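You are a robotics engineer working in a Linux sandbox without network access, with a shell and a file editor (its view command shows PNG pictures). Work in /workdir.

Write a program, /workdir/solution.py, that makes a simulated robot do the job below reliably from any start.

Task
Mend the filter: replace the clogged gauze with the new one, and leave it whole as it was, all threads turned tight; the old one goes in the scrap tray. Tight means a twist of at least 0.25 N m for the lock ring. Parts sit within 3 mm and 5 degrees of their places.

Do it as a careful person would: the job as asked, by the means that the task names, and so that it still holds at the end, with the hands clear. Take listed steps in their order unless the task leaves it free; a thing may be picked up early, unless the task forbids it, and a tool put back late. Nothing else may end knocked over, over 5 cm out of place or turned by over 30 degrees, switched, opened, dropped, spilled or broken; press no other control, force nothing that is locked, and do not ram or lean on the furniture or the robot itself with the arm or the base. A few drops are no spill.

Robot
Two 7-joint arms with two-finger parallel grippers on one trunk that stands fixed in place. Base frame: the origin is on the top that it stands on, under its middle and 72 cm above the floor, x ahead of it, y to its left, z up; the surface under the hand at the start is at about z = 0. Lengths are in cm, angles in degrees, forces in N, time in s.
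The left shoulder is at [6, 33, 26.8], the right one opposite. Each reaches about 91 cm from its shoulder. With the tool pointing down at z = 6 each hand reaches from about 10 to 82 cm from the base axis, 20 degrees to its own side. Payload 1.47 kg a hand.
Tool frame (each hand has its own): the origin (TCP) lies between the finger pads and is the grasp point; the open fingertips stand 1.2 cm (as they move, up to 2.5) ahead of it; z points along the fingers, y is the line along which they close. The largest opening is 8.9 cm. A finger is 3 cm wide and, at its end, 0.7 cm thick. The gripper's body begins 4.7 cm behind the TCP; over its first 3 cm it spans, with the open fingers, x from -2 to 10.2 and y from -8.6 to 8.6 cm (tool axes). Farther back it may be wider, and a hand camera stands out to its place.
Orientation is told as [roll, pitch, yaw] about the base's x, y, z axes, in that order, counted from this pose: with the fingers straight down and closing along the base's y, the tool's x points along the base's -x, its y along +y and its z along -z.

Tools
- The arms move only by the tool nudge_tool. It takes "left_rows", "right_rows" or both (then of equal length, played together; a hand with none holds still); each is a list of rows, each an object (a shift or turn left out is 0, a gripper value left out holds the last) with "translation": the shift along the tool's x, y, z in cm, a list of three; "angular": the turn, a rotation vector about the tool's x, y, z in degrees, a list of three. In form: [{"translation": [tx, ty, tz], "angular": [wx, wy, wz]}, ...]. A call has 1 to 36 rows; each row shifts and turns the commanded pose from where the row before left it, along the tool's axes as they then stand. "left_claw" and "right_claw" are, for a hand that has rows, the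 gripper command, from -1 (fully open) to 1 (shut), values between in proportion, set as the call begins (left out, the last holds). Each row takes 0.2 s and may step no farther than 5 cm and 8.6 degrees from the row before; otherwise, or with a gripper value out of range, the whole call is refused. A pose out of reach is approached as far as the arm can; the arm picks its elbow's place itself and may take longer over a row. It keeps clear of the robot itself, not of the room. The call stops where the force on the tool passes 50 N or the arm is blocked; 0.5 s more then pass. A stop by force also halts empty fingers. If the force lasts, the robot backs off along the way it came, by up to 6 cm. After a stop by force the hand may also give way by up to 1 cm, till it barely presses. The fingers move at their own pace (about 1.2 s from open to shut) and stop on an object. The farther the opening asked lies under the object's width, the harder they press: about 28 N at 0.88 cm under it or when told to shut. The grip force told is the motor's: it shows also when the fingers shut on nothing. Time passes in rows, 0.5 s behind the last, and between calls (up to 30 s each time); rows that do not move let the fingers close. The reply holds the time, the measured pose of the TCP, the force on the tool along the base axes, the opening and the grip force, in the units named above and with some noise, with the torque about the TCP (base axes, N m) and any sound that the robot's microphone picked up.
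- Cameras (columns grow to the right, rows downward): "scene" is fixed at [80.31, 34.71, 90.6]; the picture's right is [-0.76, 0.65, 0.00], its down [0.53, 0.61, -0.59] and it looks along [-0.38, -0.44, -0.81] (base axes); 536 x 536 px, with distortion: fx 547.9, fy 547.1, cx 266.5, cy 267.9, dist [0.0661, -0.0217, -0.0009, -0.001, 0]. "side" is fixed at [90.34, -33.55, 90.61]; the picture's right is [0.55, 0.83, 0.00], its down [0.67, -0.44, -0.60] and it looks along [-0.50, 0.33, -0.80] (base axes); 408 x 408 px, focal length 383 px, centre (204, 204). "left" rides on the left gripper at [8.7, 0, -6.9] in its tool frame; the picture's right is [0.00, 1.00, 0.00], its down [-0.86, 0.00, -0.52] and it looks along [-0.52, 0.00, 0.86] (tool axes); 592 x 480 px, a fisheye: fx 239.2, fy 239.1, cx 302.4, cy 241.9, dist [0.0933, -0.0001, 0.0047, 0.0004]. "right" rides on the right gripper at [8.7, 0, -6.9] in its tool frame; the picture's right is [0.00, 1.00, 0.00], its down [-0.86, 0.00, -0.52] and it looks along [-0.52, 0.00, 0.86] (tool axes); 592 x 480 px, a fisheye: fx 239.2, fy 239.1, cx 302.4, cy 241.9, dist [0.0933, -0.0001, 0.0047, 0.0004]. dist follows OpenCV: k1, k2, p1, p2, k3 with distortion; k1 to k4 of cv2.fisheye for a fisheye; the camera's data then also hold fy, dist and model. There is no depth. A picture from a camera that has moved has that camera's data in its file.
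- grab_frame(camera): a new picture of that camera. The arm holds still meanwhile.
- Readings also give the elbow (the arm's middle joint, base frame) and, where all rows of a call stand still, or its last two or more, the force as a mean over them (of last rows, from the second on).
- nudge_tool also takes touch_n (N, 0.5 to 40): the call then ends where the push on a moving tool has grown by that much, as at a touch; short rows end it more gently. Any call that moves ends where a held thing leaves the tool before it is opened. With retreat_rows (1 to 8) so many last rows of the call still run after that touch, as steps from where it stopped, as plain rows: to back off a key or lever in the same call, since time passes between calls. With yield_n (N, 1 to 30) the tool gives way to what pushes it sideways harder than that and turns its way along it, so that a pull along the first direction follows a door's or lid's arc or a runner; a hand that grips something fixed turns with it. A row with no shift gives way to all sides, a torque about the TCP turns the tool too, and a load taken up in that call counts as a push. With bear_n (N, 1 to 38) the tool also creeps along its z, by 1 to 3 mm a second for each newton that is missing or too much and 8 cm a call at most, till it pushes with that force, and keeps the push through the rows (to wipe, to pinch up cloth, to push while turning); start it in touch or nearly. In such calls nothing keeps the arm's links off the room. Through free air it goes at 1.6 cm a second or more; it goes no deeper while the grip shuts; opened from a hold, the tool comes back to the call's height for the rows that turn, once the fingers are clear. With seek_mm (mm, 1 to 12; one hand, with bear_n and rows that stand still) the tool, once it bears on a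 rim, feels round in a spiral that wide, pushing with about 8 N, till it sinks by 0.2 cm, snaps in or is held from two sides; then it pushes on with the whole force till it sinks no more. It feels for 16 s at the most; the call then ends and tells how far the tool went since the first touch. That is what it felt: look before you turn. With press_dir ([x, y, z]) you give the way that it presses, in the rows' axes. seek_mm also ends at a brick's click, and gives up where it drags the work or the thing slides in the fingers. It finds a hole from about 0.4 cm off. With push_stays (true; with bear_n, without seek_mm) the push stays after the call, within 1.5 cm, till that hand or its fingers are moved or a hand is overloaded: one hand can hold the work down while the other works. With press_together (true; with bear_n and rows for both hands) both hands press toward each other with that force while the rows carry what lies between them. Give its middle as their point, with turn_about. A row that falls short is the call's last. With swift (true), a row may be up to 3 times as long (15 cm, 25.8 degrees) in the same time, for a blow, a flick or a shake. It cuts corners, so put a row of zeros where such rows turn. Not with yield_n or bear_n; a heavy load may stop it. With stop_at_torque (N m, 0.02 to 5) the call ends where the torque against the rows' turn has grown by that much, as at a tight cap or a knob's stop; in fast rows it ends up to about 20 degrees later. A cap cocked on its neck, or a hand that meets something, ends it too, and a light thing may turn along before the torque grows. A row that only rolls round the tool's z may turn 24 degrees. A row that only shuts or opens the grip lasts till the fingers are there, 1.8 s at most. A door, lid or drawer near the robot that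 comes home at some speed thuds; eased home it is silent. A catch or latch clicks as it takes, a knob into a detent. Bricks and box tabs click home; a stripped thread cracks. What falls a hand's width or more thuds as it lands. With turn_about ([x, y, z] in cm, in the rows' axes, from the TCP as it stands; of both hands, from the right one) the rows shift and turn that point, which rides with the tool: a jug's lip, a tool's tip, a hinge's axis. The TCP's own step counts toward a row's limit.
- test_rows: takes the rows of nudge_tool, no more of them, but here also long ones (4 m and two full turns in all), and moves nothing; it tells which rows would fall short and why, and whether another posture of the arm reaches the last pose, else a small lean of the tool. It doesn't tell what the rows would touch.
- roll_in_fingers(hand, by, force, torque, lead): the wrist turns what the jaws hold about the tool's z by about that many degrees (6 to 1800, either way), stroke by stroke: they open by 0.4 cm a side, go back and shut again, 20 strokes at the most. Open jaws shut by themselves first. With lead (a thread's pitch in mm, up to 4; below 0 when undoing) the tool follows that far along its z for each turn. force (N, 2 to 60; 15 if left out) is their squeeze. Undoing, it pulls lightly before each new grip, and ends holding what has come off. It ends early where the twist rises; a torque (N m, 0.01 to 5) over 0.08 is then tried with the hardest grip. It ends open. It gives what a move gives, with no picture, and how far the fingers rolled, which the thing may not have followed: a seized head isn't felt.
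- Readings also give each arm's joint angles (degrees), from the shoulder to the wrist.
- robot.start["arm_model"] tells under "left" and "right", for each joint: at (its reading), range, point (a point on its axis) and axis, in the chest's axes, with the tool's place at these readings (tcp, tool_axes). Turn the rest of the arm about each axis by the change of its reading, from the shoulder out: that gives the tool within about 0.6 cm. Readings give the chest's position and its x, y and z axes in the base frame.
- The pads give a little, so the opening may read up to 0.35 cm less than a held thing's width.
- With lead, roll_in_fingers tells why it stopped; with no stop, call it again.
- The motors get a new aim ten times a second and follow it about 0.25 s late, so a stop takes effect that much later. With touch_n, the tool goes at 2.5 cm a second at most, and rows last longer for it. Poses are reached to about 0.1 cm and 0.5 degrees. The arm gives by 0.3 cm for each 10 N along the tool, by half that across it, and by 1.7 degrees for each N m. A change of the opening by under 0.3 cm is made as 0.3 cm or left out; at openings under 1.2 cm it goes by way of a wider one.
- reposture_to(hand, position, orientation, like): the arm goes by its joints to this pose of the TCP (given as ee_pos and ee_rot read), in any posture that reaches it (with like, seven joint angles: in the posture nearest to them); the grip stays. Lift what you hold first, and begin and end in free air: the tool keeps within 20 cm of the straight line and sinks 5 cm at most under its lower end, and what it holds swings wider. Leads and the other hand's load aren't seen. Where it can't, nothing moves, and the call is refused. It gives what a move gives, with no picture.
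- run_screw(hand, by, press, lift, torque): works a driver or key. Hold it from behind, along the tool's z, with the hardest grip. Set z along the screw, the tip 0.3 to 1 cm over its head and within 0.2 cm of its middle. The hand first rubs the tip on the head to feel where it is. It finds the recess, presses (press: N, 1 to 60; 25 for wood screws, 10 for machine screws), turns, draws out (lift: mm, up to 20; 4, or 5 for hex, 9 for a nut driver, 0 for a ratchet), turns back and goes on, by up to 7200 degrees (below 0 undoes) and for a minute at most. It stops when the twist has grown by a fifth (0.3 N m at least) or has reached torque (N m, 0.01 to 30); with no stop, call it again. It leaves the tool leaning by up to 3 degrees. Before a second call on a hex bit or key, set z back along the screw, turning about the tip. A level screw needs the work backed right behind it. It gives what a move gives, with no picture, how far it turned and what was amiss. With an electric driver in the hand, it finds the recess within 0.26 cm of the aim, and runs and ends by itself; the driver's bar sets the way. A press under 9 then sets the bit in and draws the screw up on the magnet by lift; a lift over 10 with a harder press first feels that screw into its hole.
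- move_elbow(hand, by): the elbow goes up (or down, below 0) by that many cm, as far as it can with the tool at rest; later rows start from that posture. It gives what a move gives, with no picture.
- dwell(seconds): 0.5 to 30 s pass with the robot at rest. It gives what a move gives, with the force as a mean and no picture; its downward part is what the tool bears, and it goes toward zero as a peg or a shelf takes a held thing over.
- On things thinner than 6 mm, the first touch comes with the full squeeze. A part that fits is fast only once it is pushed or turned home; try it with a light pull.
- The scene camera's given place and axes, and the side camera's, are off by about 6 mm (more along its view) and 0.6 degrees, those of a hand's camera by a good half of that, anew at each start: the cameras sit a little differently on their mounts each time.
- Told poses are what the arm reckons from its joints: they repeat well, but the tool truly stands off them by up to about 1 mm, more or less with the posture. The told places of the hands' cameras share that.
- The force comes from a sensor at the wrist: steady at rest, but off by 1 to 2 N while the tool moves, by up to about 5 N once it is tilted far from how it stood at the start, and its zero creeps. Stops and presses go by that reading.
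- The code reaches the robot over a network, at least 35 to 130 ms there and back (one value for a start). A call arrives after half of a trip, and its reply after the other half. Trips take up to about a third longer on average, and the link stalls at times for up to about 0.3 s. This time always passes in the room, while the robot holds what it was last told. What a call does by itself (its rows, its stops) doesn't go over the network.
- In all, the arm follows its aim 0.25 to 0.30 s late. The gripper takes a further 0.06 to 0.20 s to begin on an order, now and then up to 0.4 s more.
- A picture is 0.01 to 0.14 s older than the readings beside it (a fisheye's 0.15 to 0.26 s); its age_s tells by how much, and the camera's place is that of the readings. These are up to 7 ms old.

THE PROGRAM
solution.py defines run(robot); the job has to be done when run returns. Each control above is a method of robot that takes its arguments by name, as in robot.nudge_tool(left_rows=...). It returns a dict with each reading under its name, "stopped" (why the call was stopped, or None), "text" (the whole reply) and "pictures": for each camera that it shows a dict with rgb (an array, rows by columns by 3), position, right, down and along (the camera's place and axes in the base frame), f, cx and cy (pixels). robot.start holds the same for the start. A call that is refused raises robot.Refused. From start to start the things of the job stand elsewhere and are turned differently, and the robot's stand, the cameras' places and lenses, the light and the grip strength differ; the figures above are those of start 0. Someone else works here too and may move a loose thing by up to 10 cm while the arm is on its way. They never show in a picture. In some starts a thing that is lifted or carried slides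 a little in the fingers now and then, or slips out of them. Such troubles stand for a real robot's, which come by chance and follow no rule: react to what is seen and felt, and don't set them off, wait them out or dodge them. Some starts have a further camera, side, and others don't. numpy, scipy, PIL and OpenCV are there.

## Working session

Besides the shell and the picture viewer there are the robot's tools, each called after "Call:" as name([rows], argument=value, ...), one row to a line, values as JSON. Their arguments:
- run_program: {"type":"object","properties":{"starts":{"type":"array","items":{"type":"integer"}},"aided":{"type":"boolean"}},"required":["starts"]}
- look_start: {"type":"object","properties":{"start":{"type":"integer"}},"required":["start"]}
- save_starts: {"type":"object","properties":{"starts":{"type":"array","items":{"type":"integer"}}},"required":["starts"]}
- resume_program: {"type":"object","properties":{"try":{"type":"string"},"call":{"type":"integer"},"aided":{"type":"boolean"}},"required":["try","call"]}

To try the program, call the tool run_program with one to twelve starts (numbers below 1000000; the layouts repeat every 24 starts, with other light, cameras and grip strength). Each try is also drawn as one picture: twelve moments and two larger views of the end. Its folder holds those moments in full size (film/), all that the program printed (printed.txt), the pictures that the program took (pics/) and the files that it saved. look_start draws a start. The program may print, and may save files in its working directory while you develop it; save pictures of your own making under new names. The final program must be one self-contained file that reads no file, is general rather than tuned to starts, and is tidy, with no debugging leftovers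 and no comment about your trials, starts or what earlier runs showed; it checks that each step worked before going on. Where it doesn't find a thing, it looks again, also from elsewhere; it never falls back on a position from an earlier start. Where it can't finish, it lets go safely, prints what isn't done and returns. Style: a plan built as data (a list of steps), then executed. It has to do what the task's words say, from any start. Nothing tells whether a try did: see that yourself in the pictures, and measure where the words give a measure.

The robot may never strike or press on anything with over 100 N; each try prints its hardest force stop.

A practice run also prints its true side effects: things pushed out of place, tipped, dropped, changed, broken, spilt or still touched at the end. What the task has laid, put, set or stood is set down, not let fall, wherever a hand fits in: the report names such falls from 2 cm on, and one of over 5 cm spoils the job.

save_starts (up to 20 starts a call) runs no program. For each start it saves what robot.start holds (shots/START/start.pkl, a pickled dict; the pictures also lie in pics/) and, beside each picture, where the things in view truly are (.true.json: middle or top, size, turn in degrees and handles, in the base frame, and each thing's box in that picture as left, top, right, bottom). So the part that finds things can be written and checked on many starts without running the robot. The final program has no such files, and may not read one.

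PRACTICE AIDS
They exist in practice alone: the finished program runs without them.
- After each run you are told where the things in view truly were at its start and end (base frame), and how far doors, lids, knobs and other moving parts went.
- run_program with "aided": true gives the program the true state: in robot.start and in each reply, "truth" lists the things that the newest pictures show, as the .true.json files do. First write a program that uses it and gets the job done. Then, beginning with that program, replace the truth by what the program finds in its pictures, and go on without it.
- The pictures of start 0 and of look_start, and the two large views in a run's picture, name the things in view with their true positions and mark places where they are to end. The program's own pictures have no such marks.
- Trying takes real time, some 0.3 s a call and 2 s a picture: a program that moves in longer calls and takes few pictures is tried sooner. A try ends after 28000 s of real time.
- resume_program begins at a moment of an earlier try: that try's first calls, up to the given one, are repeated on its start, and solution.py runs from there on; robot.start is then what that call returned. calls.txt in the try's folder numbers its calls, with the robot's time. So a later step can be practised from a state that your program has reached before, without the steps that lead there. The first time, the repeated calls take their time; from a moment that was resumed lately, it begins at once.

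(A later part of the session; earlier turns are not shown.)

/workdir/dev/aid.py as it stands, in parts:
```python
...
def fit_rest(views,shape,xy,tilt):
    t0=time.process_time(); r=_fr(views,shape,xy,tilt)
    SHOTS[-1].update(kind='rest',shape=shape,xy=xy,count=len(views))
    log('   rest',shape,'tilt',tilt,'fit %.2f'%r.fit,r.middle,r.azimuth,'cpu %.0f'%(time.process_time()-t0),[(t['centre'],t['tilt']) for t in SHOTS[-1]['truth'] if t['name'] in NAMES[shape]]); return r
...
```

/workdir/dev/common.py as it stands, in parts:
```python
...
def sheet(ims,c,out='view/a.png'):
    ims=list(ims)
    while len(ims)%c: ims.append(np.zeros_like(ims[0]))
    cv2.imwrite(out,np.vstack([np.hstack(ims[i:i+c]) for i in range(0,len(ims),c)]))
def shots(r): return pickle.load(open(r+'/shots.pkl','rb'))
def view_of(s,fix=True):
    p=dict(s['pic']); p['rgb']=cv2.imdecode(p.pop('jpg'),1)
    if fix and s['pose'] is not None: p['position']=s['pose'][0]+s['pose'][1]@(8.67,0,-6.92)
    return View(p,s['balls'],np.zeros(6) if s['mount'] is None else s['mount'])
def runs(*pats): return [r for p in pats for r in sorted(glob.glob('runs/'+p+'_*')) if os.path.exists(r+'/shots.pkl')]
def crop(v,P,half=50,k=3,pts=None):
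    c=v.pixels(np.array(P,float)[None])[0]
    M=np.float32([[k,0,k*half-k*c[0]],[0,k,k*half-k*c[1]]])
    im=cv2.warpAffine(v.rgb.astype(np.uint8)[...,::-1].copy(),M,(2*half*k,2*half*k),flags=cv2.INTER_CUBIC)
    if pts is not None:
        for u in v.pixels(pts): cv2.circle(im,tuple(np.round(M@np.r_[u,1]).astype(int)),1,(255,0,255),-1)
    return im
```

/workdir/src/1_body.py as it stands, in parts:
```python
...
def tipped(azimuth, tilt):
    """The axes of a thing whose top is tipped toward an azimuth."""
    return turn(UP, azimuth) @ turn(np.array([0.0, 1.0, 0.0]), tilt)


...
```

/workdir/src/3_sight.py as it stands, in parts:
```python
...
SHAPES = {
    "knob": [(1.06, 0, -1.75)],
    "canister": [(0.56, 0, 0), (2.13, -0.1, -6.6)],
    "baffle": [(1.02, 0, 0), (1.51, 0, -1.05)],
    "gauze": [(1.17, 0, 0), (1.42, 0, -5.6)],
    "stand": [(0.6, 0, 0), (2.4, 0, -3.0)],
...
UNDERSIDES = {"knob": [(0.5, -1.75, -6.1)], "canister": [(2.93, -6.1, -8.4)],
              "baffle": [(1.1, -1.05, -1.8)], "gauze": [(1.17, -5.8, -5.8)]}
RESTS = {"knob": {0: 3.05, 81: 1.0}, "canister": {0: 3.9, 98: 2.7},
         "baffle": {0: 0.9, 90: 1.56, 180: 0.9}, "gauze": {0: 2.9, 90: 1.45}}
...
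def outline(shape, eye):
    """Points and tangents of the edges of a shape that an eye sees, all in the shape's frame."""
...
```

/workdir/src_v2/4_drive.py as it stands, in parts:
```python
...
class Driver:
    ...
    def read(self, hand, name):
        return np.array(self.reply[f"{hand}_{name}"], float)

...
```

```bash
cd /workdir; grep -n "LET FALL\|rest \|hold \|no room\|inhand\|put \|STEP" runs/049_start2/log.txt | cut -c1-210 | head -90
```

```text
1:#0 t0 STEP look over the table
3:#18 t29 STEP learn how the hand cameras sit
17:#63 t116 STEP put the magnet rod in its stand
20:#67 t123 hold right magnet rod 0.0 0
22:#84 inhand magnet rod lean 0.0 off [-0.21  0.01 -0.02] tilt 0 width 2.37 force 21.3
24:#88 t158 LET FALL magnet rod
25:#88 t158 STEP put the magnet rod in its stand
33:   rest knob tilt 0 fit 0.23 [ 52.36 -26.1    3.05] 0.0 cpu 0 [([51.8, -23.9, 1.0], 81)]
34:   rest knob tilt 81 fit 0.31 [ 51.76 -24.02   1.  ] 288.0 cpu 4 [([51.8, -23.9, 1.0], 81)]
35:#118 t203 rest magnet rod [ 51.5  -26.44] Rest(fit=np.float32(0.30891335), middle=array([ 51.76, -24.02,   1.  ]), azimuth=288.0, tilt=81)
37:#124 t219 hold right magnet rod 65.0 81
39:#140 inhand magnet rod lean 65.0 off [-0.07 -0.06 -0.02] tilt 2 width 2.39 force 21.6
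41:#153 t264 put magnet rod [0. 0.] 0.0 short 0.1
45:#167 t283 hold right magnet rod 0.0 0
47:#184 inhand magnet rod lean 0.0 off [-0.08 -0.01 -0.01] tilt 1 width 2.37 force 20.9
49:#196 t328 put magnet rod [0. 0.] 0.0 short 0.02
51:#202 t336 STEP break the lock ring loose
55:#224 t370 STEP run the lock ring off
63:#264 t471 STEP set the canister and ring aside
66:#268 t475 hold right canister 0.0 0
67:#280 inhand canister lean 0.0 off [ 0.03  0.02 -0.  ] tilt 1 width 4.29 force 21.9
70:#283 inhand canister lean 0.0 off [ 0.01  0.04 -0.04] tilt 0 width 4.29 force 21.6
72:#287 t507 LET FALL canister
73:#287 t507 STEP run the lock ring off
74:#287 t507 STEP set the canister and ring aside
80:   rest canister tilt 0 fit 0.09 [ 47.59 -32.31   3.9 ] 0.0 cpu 0 [([49.2, -33.8, 2.8], 101)]
81:   rest canister tilt 98 fit 0.21 [ 49.19 -33.85   2.7 ] 302.0 cpu 4 [([49.2, -33.8, 2.8], 101)]
82:#317 t548 rest canister [ 49.05 -31.91] Rest(fit=np.float32(0.20954746), middle=array([ 49.19, -33.85,   2.7 ]), azimuth=302.0, tilt=98)
84:#324 t568 hold right canister 65.0 98
86:#338 inhand canister lean 65.0 off [-0.07  0.01 -0.05] tilt 3 width 4.24 force 17.0
88:#346 t610 put canister [0. 0.] 0.0 short 0.15
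90:#352 t618 STEP set the flow baffle aside
93:#357 t624 hold right flow baffle 0.0 0
94:#373 inhand flow baffle lean 0.0 off [ 0.08  0.06 -0.05] tilt 0 width 3.17 force 22.4
97:#376 inhand flow baffle lean 0.0 off [0.08 0.01 0.05] tilt 0 width 3.17 force 22.2
102:#380 t668 LET FALL flow baffle
103:#380 t668 STEP set the flow baffle aside
131:   rest baffle tilt 0 fit 0.49 [47.88 -0.7   0.9 ] 0.0 cpu 0 [([47.8, -0.7, 0.9], 0)]
132:   rest baffle tilt 90 fit 0.15 [44.32  4.2   1.56] 117.0 cpu 4 [([47.8, -0.7, 0.9], 0)]
133:   rest baffle tilt 180 fit 0.30 [47.8  -0.82  0.9 ] 0.0 cpu 0 [([47.8, -0.7, 0.9], 0)]
134:#410 t714 rest flow baffle [47.66 -0.58] Rest(fit=np.float32(0.4948765), middle=array([47.88, -0.7 ,  0.9 ]), azimuth=0.0, tilt=0)
135:#410 t714 STEP put the clogged gauze in the scrap tray
146:#419 t736 hold right clogged gauze 0.0 0
163:#435 inhand clogged gauze lean 0.0 off [ 0.    0.06 -0.03] tilt 0 width 2.89 force 21.1
169:#439 t771 LET FALL clogged gauze
170:#439 t771 STEP put the clogged gauze in the scrap tray
205:   rest gauze tilt 0 fit 0.09 [ 35.3  -30.44   2.9 ] 0.0 cpu 0 [([39.8, -47.0, 2.9], 0), ([37.9, -30.2, 1.5], 90)]
206:   rest gauze tilt 90 fit 0.38 [ 37.84 -30.18   1.45] 4.0 cpu 5 [([39.8, -47.0, 2.9], 0), ([37.9, -30.2, 1.5], 90)]
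207:#475 t821 rest clogged gauze [ 36.98 -30.18] Rest(fit=np.float32(0.379873), middle=array([ 37.84, -30.18,   1.45]), azimuth=4.0, tilt=90)
209:   no room left ('clogged gauze',)
210:#476 t827 STEP put the clogged gauze in the scrap tray
233:   rest gauze tilt 0 fit 0.10 [ 36.37 -30.32   2.9 ] 0.0 cpu 0 [([39.8, -47.0, 2.9], 0), ([37.9, -30.2, 1.5], 90)]
234:   rest gauze tilt 90 fit 0.38 [ 37.91 -30.24   1.45] 185.0 cpu 4 [([39.8, -47.0, 2.9], 0), ([37.9, -30.2, 1.5], 90)]
235:#501 t858 rest clogged gauze [ 38.89 -29.98] Rest(fit=np.float32(0.37603077), middle=array([ 37.91, -30.24,   1.45]), azimuth=185.0, tilt=90)
237:   no room left ('clogged gauze',)
238:#502 t863 STEP put the clogged gauze in the scrap tray
263:   rest gauze tilt 0 fit 0.07 [ 37.62 -29.46   2.9 ] 0.0 cpu 0 [([39.8, -47.0, 2.9], 0), ([37.9, -30.2, 1.5], 90)]
264:   rest gauze tilt 90 fit 0.36 [ 37.8  -30.24   1.45] 3.0 cpu 5 [([39.8, -47.0, 2.9], 0), ([37.9, -30.2, 1.5], 90)]
265:#529 t895 rest clogged gauze [ 37.24 -29.94] Rest(fit=np.float32(0.3604533), middle=array([ 37.8 , -30.24,   1.45]), azimuth=3.0, tilt=90)
267:   no room left ('clogged gauze',)
268:#530 t901 STEP put the clogged gauze in the scrap tray
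292:   rest gauze tilt 0 fit 0.06 [ 39.41 -32.06   2.9 ] 0.0 cpu 0 [([39.8, -47.0, 2.9], 0), ([37.9, -30.2, 1.5], 90)]
293:   rest gauze tilt 90 fit 0.35 [ 37.87 -30.22   1.45] 5.0 cpu 5 [([39.8, -47.0, 2.9], 0), ([37.9, -30.2, 1.5], 90)]
294:#556 t936 rest clogged gauze [ 36.15 -30.3 ] Rest(fit=np.float32(0.34575766), middle=array([ 37.87, -30.22,   1.45]), azimuth=5.0, tilt=90)
296:   no room left ('clogged gauze',)
297:#557 t942 STEP put the clogged gauze in the scrap tray
323:   rest gauze tilt 0 fit 0.09 [ 36.31 -30.3    2.9 ] 0.0 cpu 0 [([39.8, -47.0, 2.9], 0), ([37.9, -30.2, 1.5], 90)]
324:   rest gauze tilt 90 fit 0.37 [ 37.85 -30.22   1.45] 4.0 cpu 4 [([39.8, -47.0, 2.9], 0), ([37.9, -30.2, 1.5], 90)]
325:#585 t974 rest clogged gauze [ 38.11 -30.22] Rest(fit=np.float32(0.36545455), middle=array([ 37.85, -30.22,   1.45]), azimuth=4.0, tilt=90)
327:   no room left ('clogged gauze',)
328:#586 t980 STEP put the clogged gauze in the scrap tray
352:   rest gauze tilt 0 fit 0.10 [ 39.6  -30.21   2.9 ] 0.0 cpu 0 [([39.8, -47.0, 2.9], 0), ([37.9, -30.2, 1.5], 90)]
353:   rest gauze tilt 90 fit 0.38 [ 37.96 -30.23   1.45] 185.0 cpu 4 [([39.8, -47.0, 2.9], 0), ([37.9, -30.2, 1.5], 90)]
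354:#612 t1014 rest clogged gauze [ 36.2  -30.05] Rest(fit=np.float32(0.38418198), middle=array([ 37.96, -30.23,   1.45]), azimuth=185.0, tilt=90)
356:   no room left ('clogged gauze',)
```

```bash
cd /workdir; sed -n '/LET FALL/,$p' runs/049_start7/log.txt | cut -c1-210 | grep -v stroke
```

```text
#92 t151 LET FALL magnet rod
#92 t151 STEP put the magnet rod in its stand
   took left option 45.0 slack 5.2 [ 64. -48.  -1. 150.  -1.  77. -72.] strain 3
#97 t158 measure filter knob expected [16.09  9.98] 16.9 true [20.8 -8.4  3.1 81. ] error None found None score 0.14
   took left option -60.0 slack 2.9 [  79.    8.    4.  119.   -0.   53. -157.] strain 8
#101 t163 measure stand knob expected [ 11.5 -14. ] 6.6 true [20.8 -8.4  3.1 81. ] error None found None score 0.08
   took left option [60.  0.] slack 9.0 [ 69.  -4.  -2. 132.  -0.  53. -53.] strain 4
   took left option [-150.    0.] slack 5.7 [ 62.  -0.   5. 135.   0.  46.  97.] strain 11
   took left option [-90.   0.] slack 5.3 [ 48.  -7.  18. 129.   3.  58. 155.] strain 40
   rest knob tilt 0 fit 0.06 [20.6  -7.34  3.05] 0.0 cpu 0 [([20.8, -8.4, 1.0], 81)]
   rest knob tilt 81 fit 0.22 [20.76 -8.26  1.  ] 42.0 cpu 4 [([20.8, -8.4, 1.0], 81)]
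#119 t181 rest magnet rod [22.48 -6.08] Rest(fit=np.float32(0.21846347), middle=array([20.76, -8.26,  1.  ]), azimuth=42.0, tilt=81)
   #121 posture off [ 65.   2.  -2. 138.  26.  38.  85.] [-17.   0.  17.  -0.  -1.  -0.   1.]
   took left option 222.0 slack 2.4 [ 48.   2.  15. 138.  25.  38.  86.] strain 60
#121 t189 hold left magnet rod 65.0 81
   took left option 60.0 slack 5.3 [  39.    8.  -19.  138.   70.   77. -146.] strain 100
#134 inhand magnet rod lean 65.0 off [-0.09  0.09 -0.01] tilt 2 width 2.4 force 16.3
#134 t212 measure magnet rod None expected [27. -8.] 0.0 true None error None found [27. -8.] score 0.00
#139 t222 put magnet rod [0. 0.] 0.0 short 0.06
#145 t228 measure magnet rod knob expected [27. -8.] 6.1 true [26.8 -7.9  6.1  0. ] error [0.12 0.16] found [26.92 -7.74] score 0.46
   took left option 75.0 slack 7.4 [ 63.   2.  -2. 129.   0.  50. -44.] strain 4
#150 t235 measure magnet rod knob expected [27. -8.] 6.1 true [26.8 -7.9  6.1  0. ] error [0.  0.1] found [26.8 -7.8] score 0.49
#150 t235 hold left magnet rod 0.0 0
   took left option 0.0 slack 4.3 [ 80.   6.   2. 122.   0.  52. -99.] strain 3
#170 inhand magnet rod lean 0.0 off [ 0.1  -0.06 -0.04] tilt 1 width 2.37 force 16.2
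#170 t261 measure stand stand expected [ 11.5 -14. ] 3.0 true [ 12. -14.   3.   0.] error [0.06 0.02] found [ 12.06 -13.98] score 0.45
#176 t275 put magnet rod [0. 0.] 0.0 short -0.04
#182 t280 measure stand knob expected [ 12.06 -13.98] 6.6 true [ 12.  -14.1   6.6   0. ] error [0.08 0.1 ] found [ 12.08 -14.  ] score 0.44
#182 t280 STEP break the lock ring loose
   took left option 0.0 slack 3.7 [  38.   -8.   -2.  135.   24.   92. -152.] strain 47
#187 t286 measure filter canister expected [16.09  9.98] 15.2 true [16.  10.  15.2  0. ] error [0.13 0.02] found [16.13 10.02] score 0.41
#198 t302 twist [0.06 0.04 0.06]
#203 t313 STEP run the lock ring off
   took left option 90.0 slack 2.7 [ 63. -46.   2. 152.   2.  74. -26.] strain 8
#208 t320 measure filter canister expected [16.09  9.98] 15.2 true [16.  10.  15.2  0. ] error [-0.01 -0.  ] found [15.99 10.  ] score 0.45
#246 t414 STEP set the canister and ring aside
   took left option -135.0 slack 3.7 [ 76. -41.  -1. 150.  -1.  72. 121.] strain 2
#251 t419 measure filter canister expected [16.09  9.98] 15.2 true [16.  10.  15.2  0. ] error [-0.03 -0.04] found [15.97  9.96] score 0.43
#251 t419 hold left canister 0.0 0
#271 inhand canister lean 0.0 off [-0.03 -0.07 -0.01] tilt 0 width 4.22 force 16.3
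#271 t446 measure filter baffle expected [16.09  9.98] 13.9 true [16.  10.  13.9  0. ] error [-0.01 -0.1 ] found [15.99  9.9 ] score 0.51
   took left option 105.0 slack 3.0 [ 76. -10.  -7. 138.  -1.  52.  -4.] strain 15
#274 inhand canister lean 0.0 off [-0.02 -0.01  0.04] tilt 0 width 4.22 force 16.0
#274 t452 measure canister None expected [21. -8.] 0.0 true None error None found [21. -8.] score 0.00
#278 t462 LET FALL canister
#278 t462 STEP run the lock ring off
#278 t462 STEP set the canister and ring aside
   took left option 45.0 slack 3.7 [ 61. -50.  -4. 154.  -3.  76. -76.] strain 12
#285 t473 measure filter canister expected [16.09  9.98] 15.2 true [ 21.4  -8.9   6.9 100. ] error None found None score 0.22
   took left option [0. 0.] slack 7.8 [  71.    3.    0.  124.    0.   53. -108.] strain 0
   took left option [150.   0.] slack 5.5 [ 56.   7.  16. 127.  -3.  47.  44.] strain 34
   took left option [-120.    0.] slack 8.7 [ 44.   0.  28. 121.   0.  58. 132.] strain 56
   rest canister tilt 0 fit 0.07 [20.15 -7.48  3.9 ] 0.0 cpu 0 [([21.4, -8.9, 2.8], 100)]
   rest canister tilt 98 fit 0.20 [21.15 -7.96  2.7 ] 104.0 cpu 5 [([21.4, -8.9, 2.8], 100)]
#306 t494 rest canister [ 20.51 -11.  ] Rest(fit=np.float32(0.19513999), middle=array([21.15, -7.96,  2.7 ]), azimuth=104.0, tilt=98)
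#306 t494 STEP run the lock ring off
#306 t494 STEP set the canister and ring aside
   took left option 30.0 slack 3.9 [  41.  -48.   12.  152.    9.   75. -103.] strain 35
#311 t509 measure filter canister expected [16.09  9.98] 15.2 true [ 21.4  -8.9   6.9 100. ] error None found None score 0.23
   took left option [-150.    0.] slack 9.2 [ 66.   3.   6. 124.  -0.  53. 102.] strain 11
   took left option [30.  0.] slack 5.9 [ 74.   6.  -3. 127.   0.  47. -78.] strain 5
   #330 posture off [  45.    1.   27.  121.   -0.   58. -138.] [ 26.  -0. -26.   0.   0.  -0.   0.]
   took left option [-30.   0.] slack 7.0 [  71.    0.    1.  121.   -0.   58. -138.] strain 3
   rest canister tilt 0 fit 0.08 [19.33 -7.52  3.9 ] 0.0 cpu 0 [([21.4, -8.9, 2.8], 100)]
   rest canister tilt 98 fit 0.20 [21.11 -7.8   2.7 ] 101.0 cpu 5 [([21.4, -8.9, 2.8], 100)]
#332 t532 rest canister [ 20.59 -10.98] Rest(fit=np.float32(0.19707723), middle=array([21.11, -7.8 ,  2.7 ]), azimuth=101.0, tilt=98)
#332 t532 STEP run the lock ring off
#332 t532 STEP set the canister and ring aside
   took left option 45.0 slack 3.7 [ 62. -50.  -4. 154.  -3.  76. -75.] strain 13
#338 t544 measure filter canister expected [16.09  9.98] 15.2 true [ 21.4  -8.9   6.9 100. ] error None found None score 0.23
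   took left option [0. 0.] slack 7.8 [  70.    3.    2.  124.    0.   54. -108.] strain 4
   took left option [-180.    0.] slack 5.9 [100.   7. -29. 127.   4.  47.  68.] strain 61
   took left option [-90.   0.] slack 3.2 [100.   1. -28. 121.   0.  58. 161.] strain 57
   rest canister tilt 0 fit 0.07 [21.02 -7.55  3.9 ] 0.0 cpu 0 [([21.4, -8.9, 2.8], 100)]
   rest canister tilt 98 fit 0.21 [21.36 -9.01  2.7 ] 102.0 cpu 5 [([21.4, -8.9, 2.8], 100)]
#367 t587 rest canister [ 20.56 -10.99] Rest(fit=np.float32(0.20719677), middle=array([21.36, -9.01,  2.7 ]), azimuth=102.0, tilt=98)
   no room right ('canister',)
#372 t599 STEP run the lock ring off
#372 t599 STEP set the canister and ring aside
```

View /workdir/runs/049_start2/film.png

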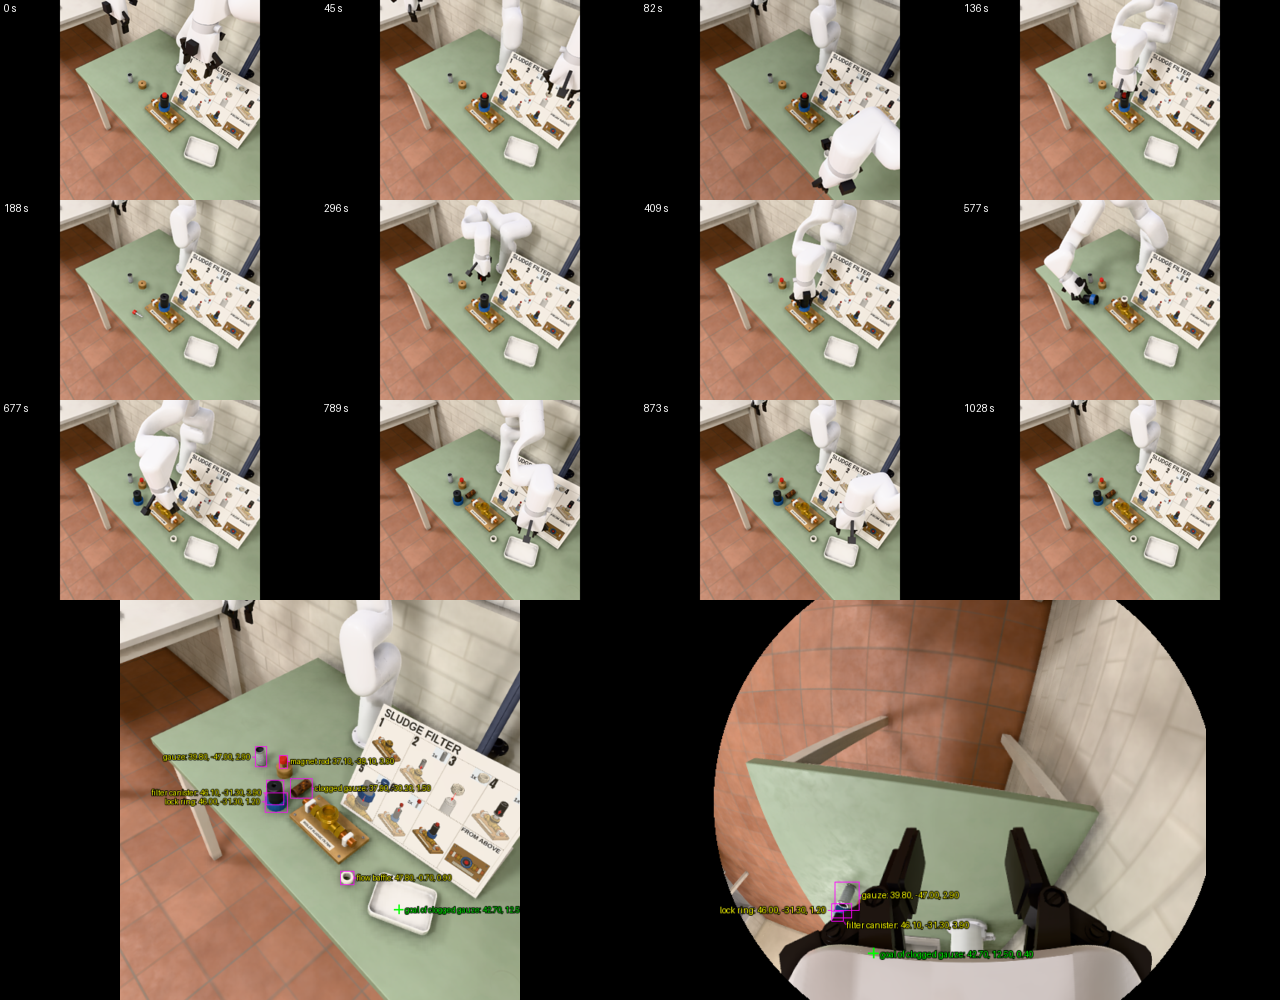

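```bash
cd /workdir; cat > dev/r1.py <<'E'
exec(open('dev/common.py').read())
NAMES={'knob':['magnet rod'],'canister':['filter canister'],'baffle':['flow baffle'],'gauze':['gauze','clogged gauze']}
def cases(*pats):
    for r in runs(*pats):
        S=shots(r)
        for i,s in enumerate(S):
            if s['kind']=='rest':
                T=[t for x in S[i-2:i+1] for t in x['truth'] if t['name'] in NAMES[s['shape']]]
                t=min(T,key=lambda t:np.linalg.norm(np.array(t['centre'][:2])-s['xy'])) if T else None
                yield r,s['shape'],s['xy'],[view_of(x) for x in S[i+1-s['count']:i+1]],t
def solid_of(shape):
    h=RESTS[shape][0]; return [(r,a+h,b+h) for r,a,b in SHAPES[shape]+UNDERSIDES[shape]]
if __name__=='__main__':
    ims=[]; seen=set()
    for r,shape,xy,V,t in cases(*sys.argv[1:]):
        if (r,shape) in seen: continue
        seen.add((r,shape))
        R=max((fit_rest(V,shape,xy,k) for k in RESTS[shape]),key=lambda x:x.fit); print(r,shape,R,t and (t['centre'],t['tilt']))
        A=tipped(R.azimuth,R.tilt)
        for v in V:
            p,_=outline(solid_of(shape),(v.eye-R.middle)@A)
            ims.append(crop(v,R.middle,60 if shape=='canister' else 40,2 if shape=='canister' else 3,R.middle+p@A.T))
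    sheet(ims,6)
E
python3 dev/r1.py 049
```

```text
runs/049_start2 knob Rest(fit=np.float32(0.29355475), middle=array([ 51.68, -24.06,   1.  ]), azimuth=289.0, tilt=81) ([51.8, -23.9, 1.0], 81)
runs/049_start2 canister Rest(fit=np.float32(0.25632405), middle=array([ 49.81, -34.95,   2.7 ]), azimuth=301.0, tilt=98) ([49.2, -33.8, 2.8], 101)
runs/049_start2 baffle Rest(fit=np.float32(0.43092352), middle=array([47.92, -0.7 ,  0.9 ]), azimuth=0.0, tilt=0) ([47.8, -0.7, 0.9], 0)
runs/049_start2 gauze Rest(fit=np.float32(0.34308648), middle=array([ 37.8 , -30.22,   1.45]), azimuth=4.0, tilt=90) ([37.9, -30.2, 1.5], 90)
runs/049_start7 knob Rest(fit=np.float32(0.19276997), middle=array([20.72, -8.3 ,  1.  ]), azimuth=42.0, tilt=81) ([20.8, -8.4, 1.0], 81)
runs/049_start7 canister Rest(fit=np.float32(0.19461137), middle=array([21.11, -7.96,  2.7 ]), azimuth=105.0, tilt=98) ([21.4, -8.9, 2.8], 100)
```

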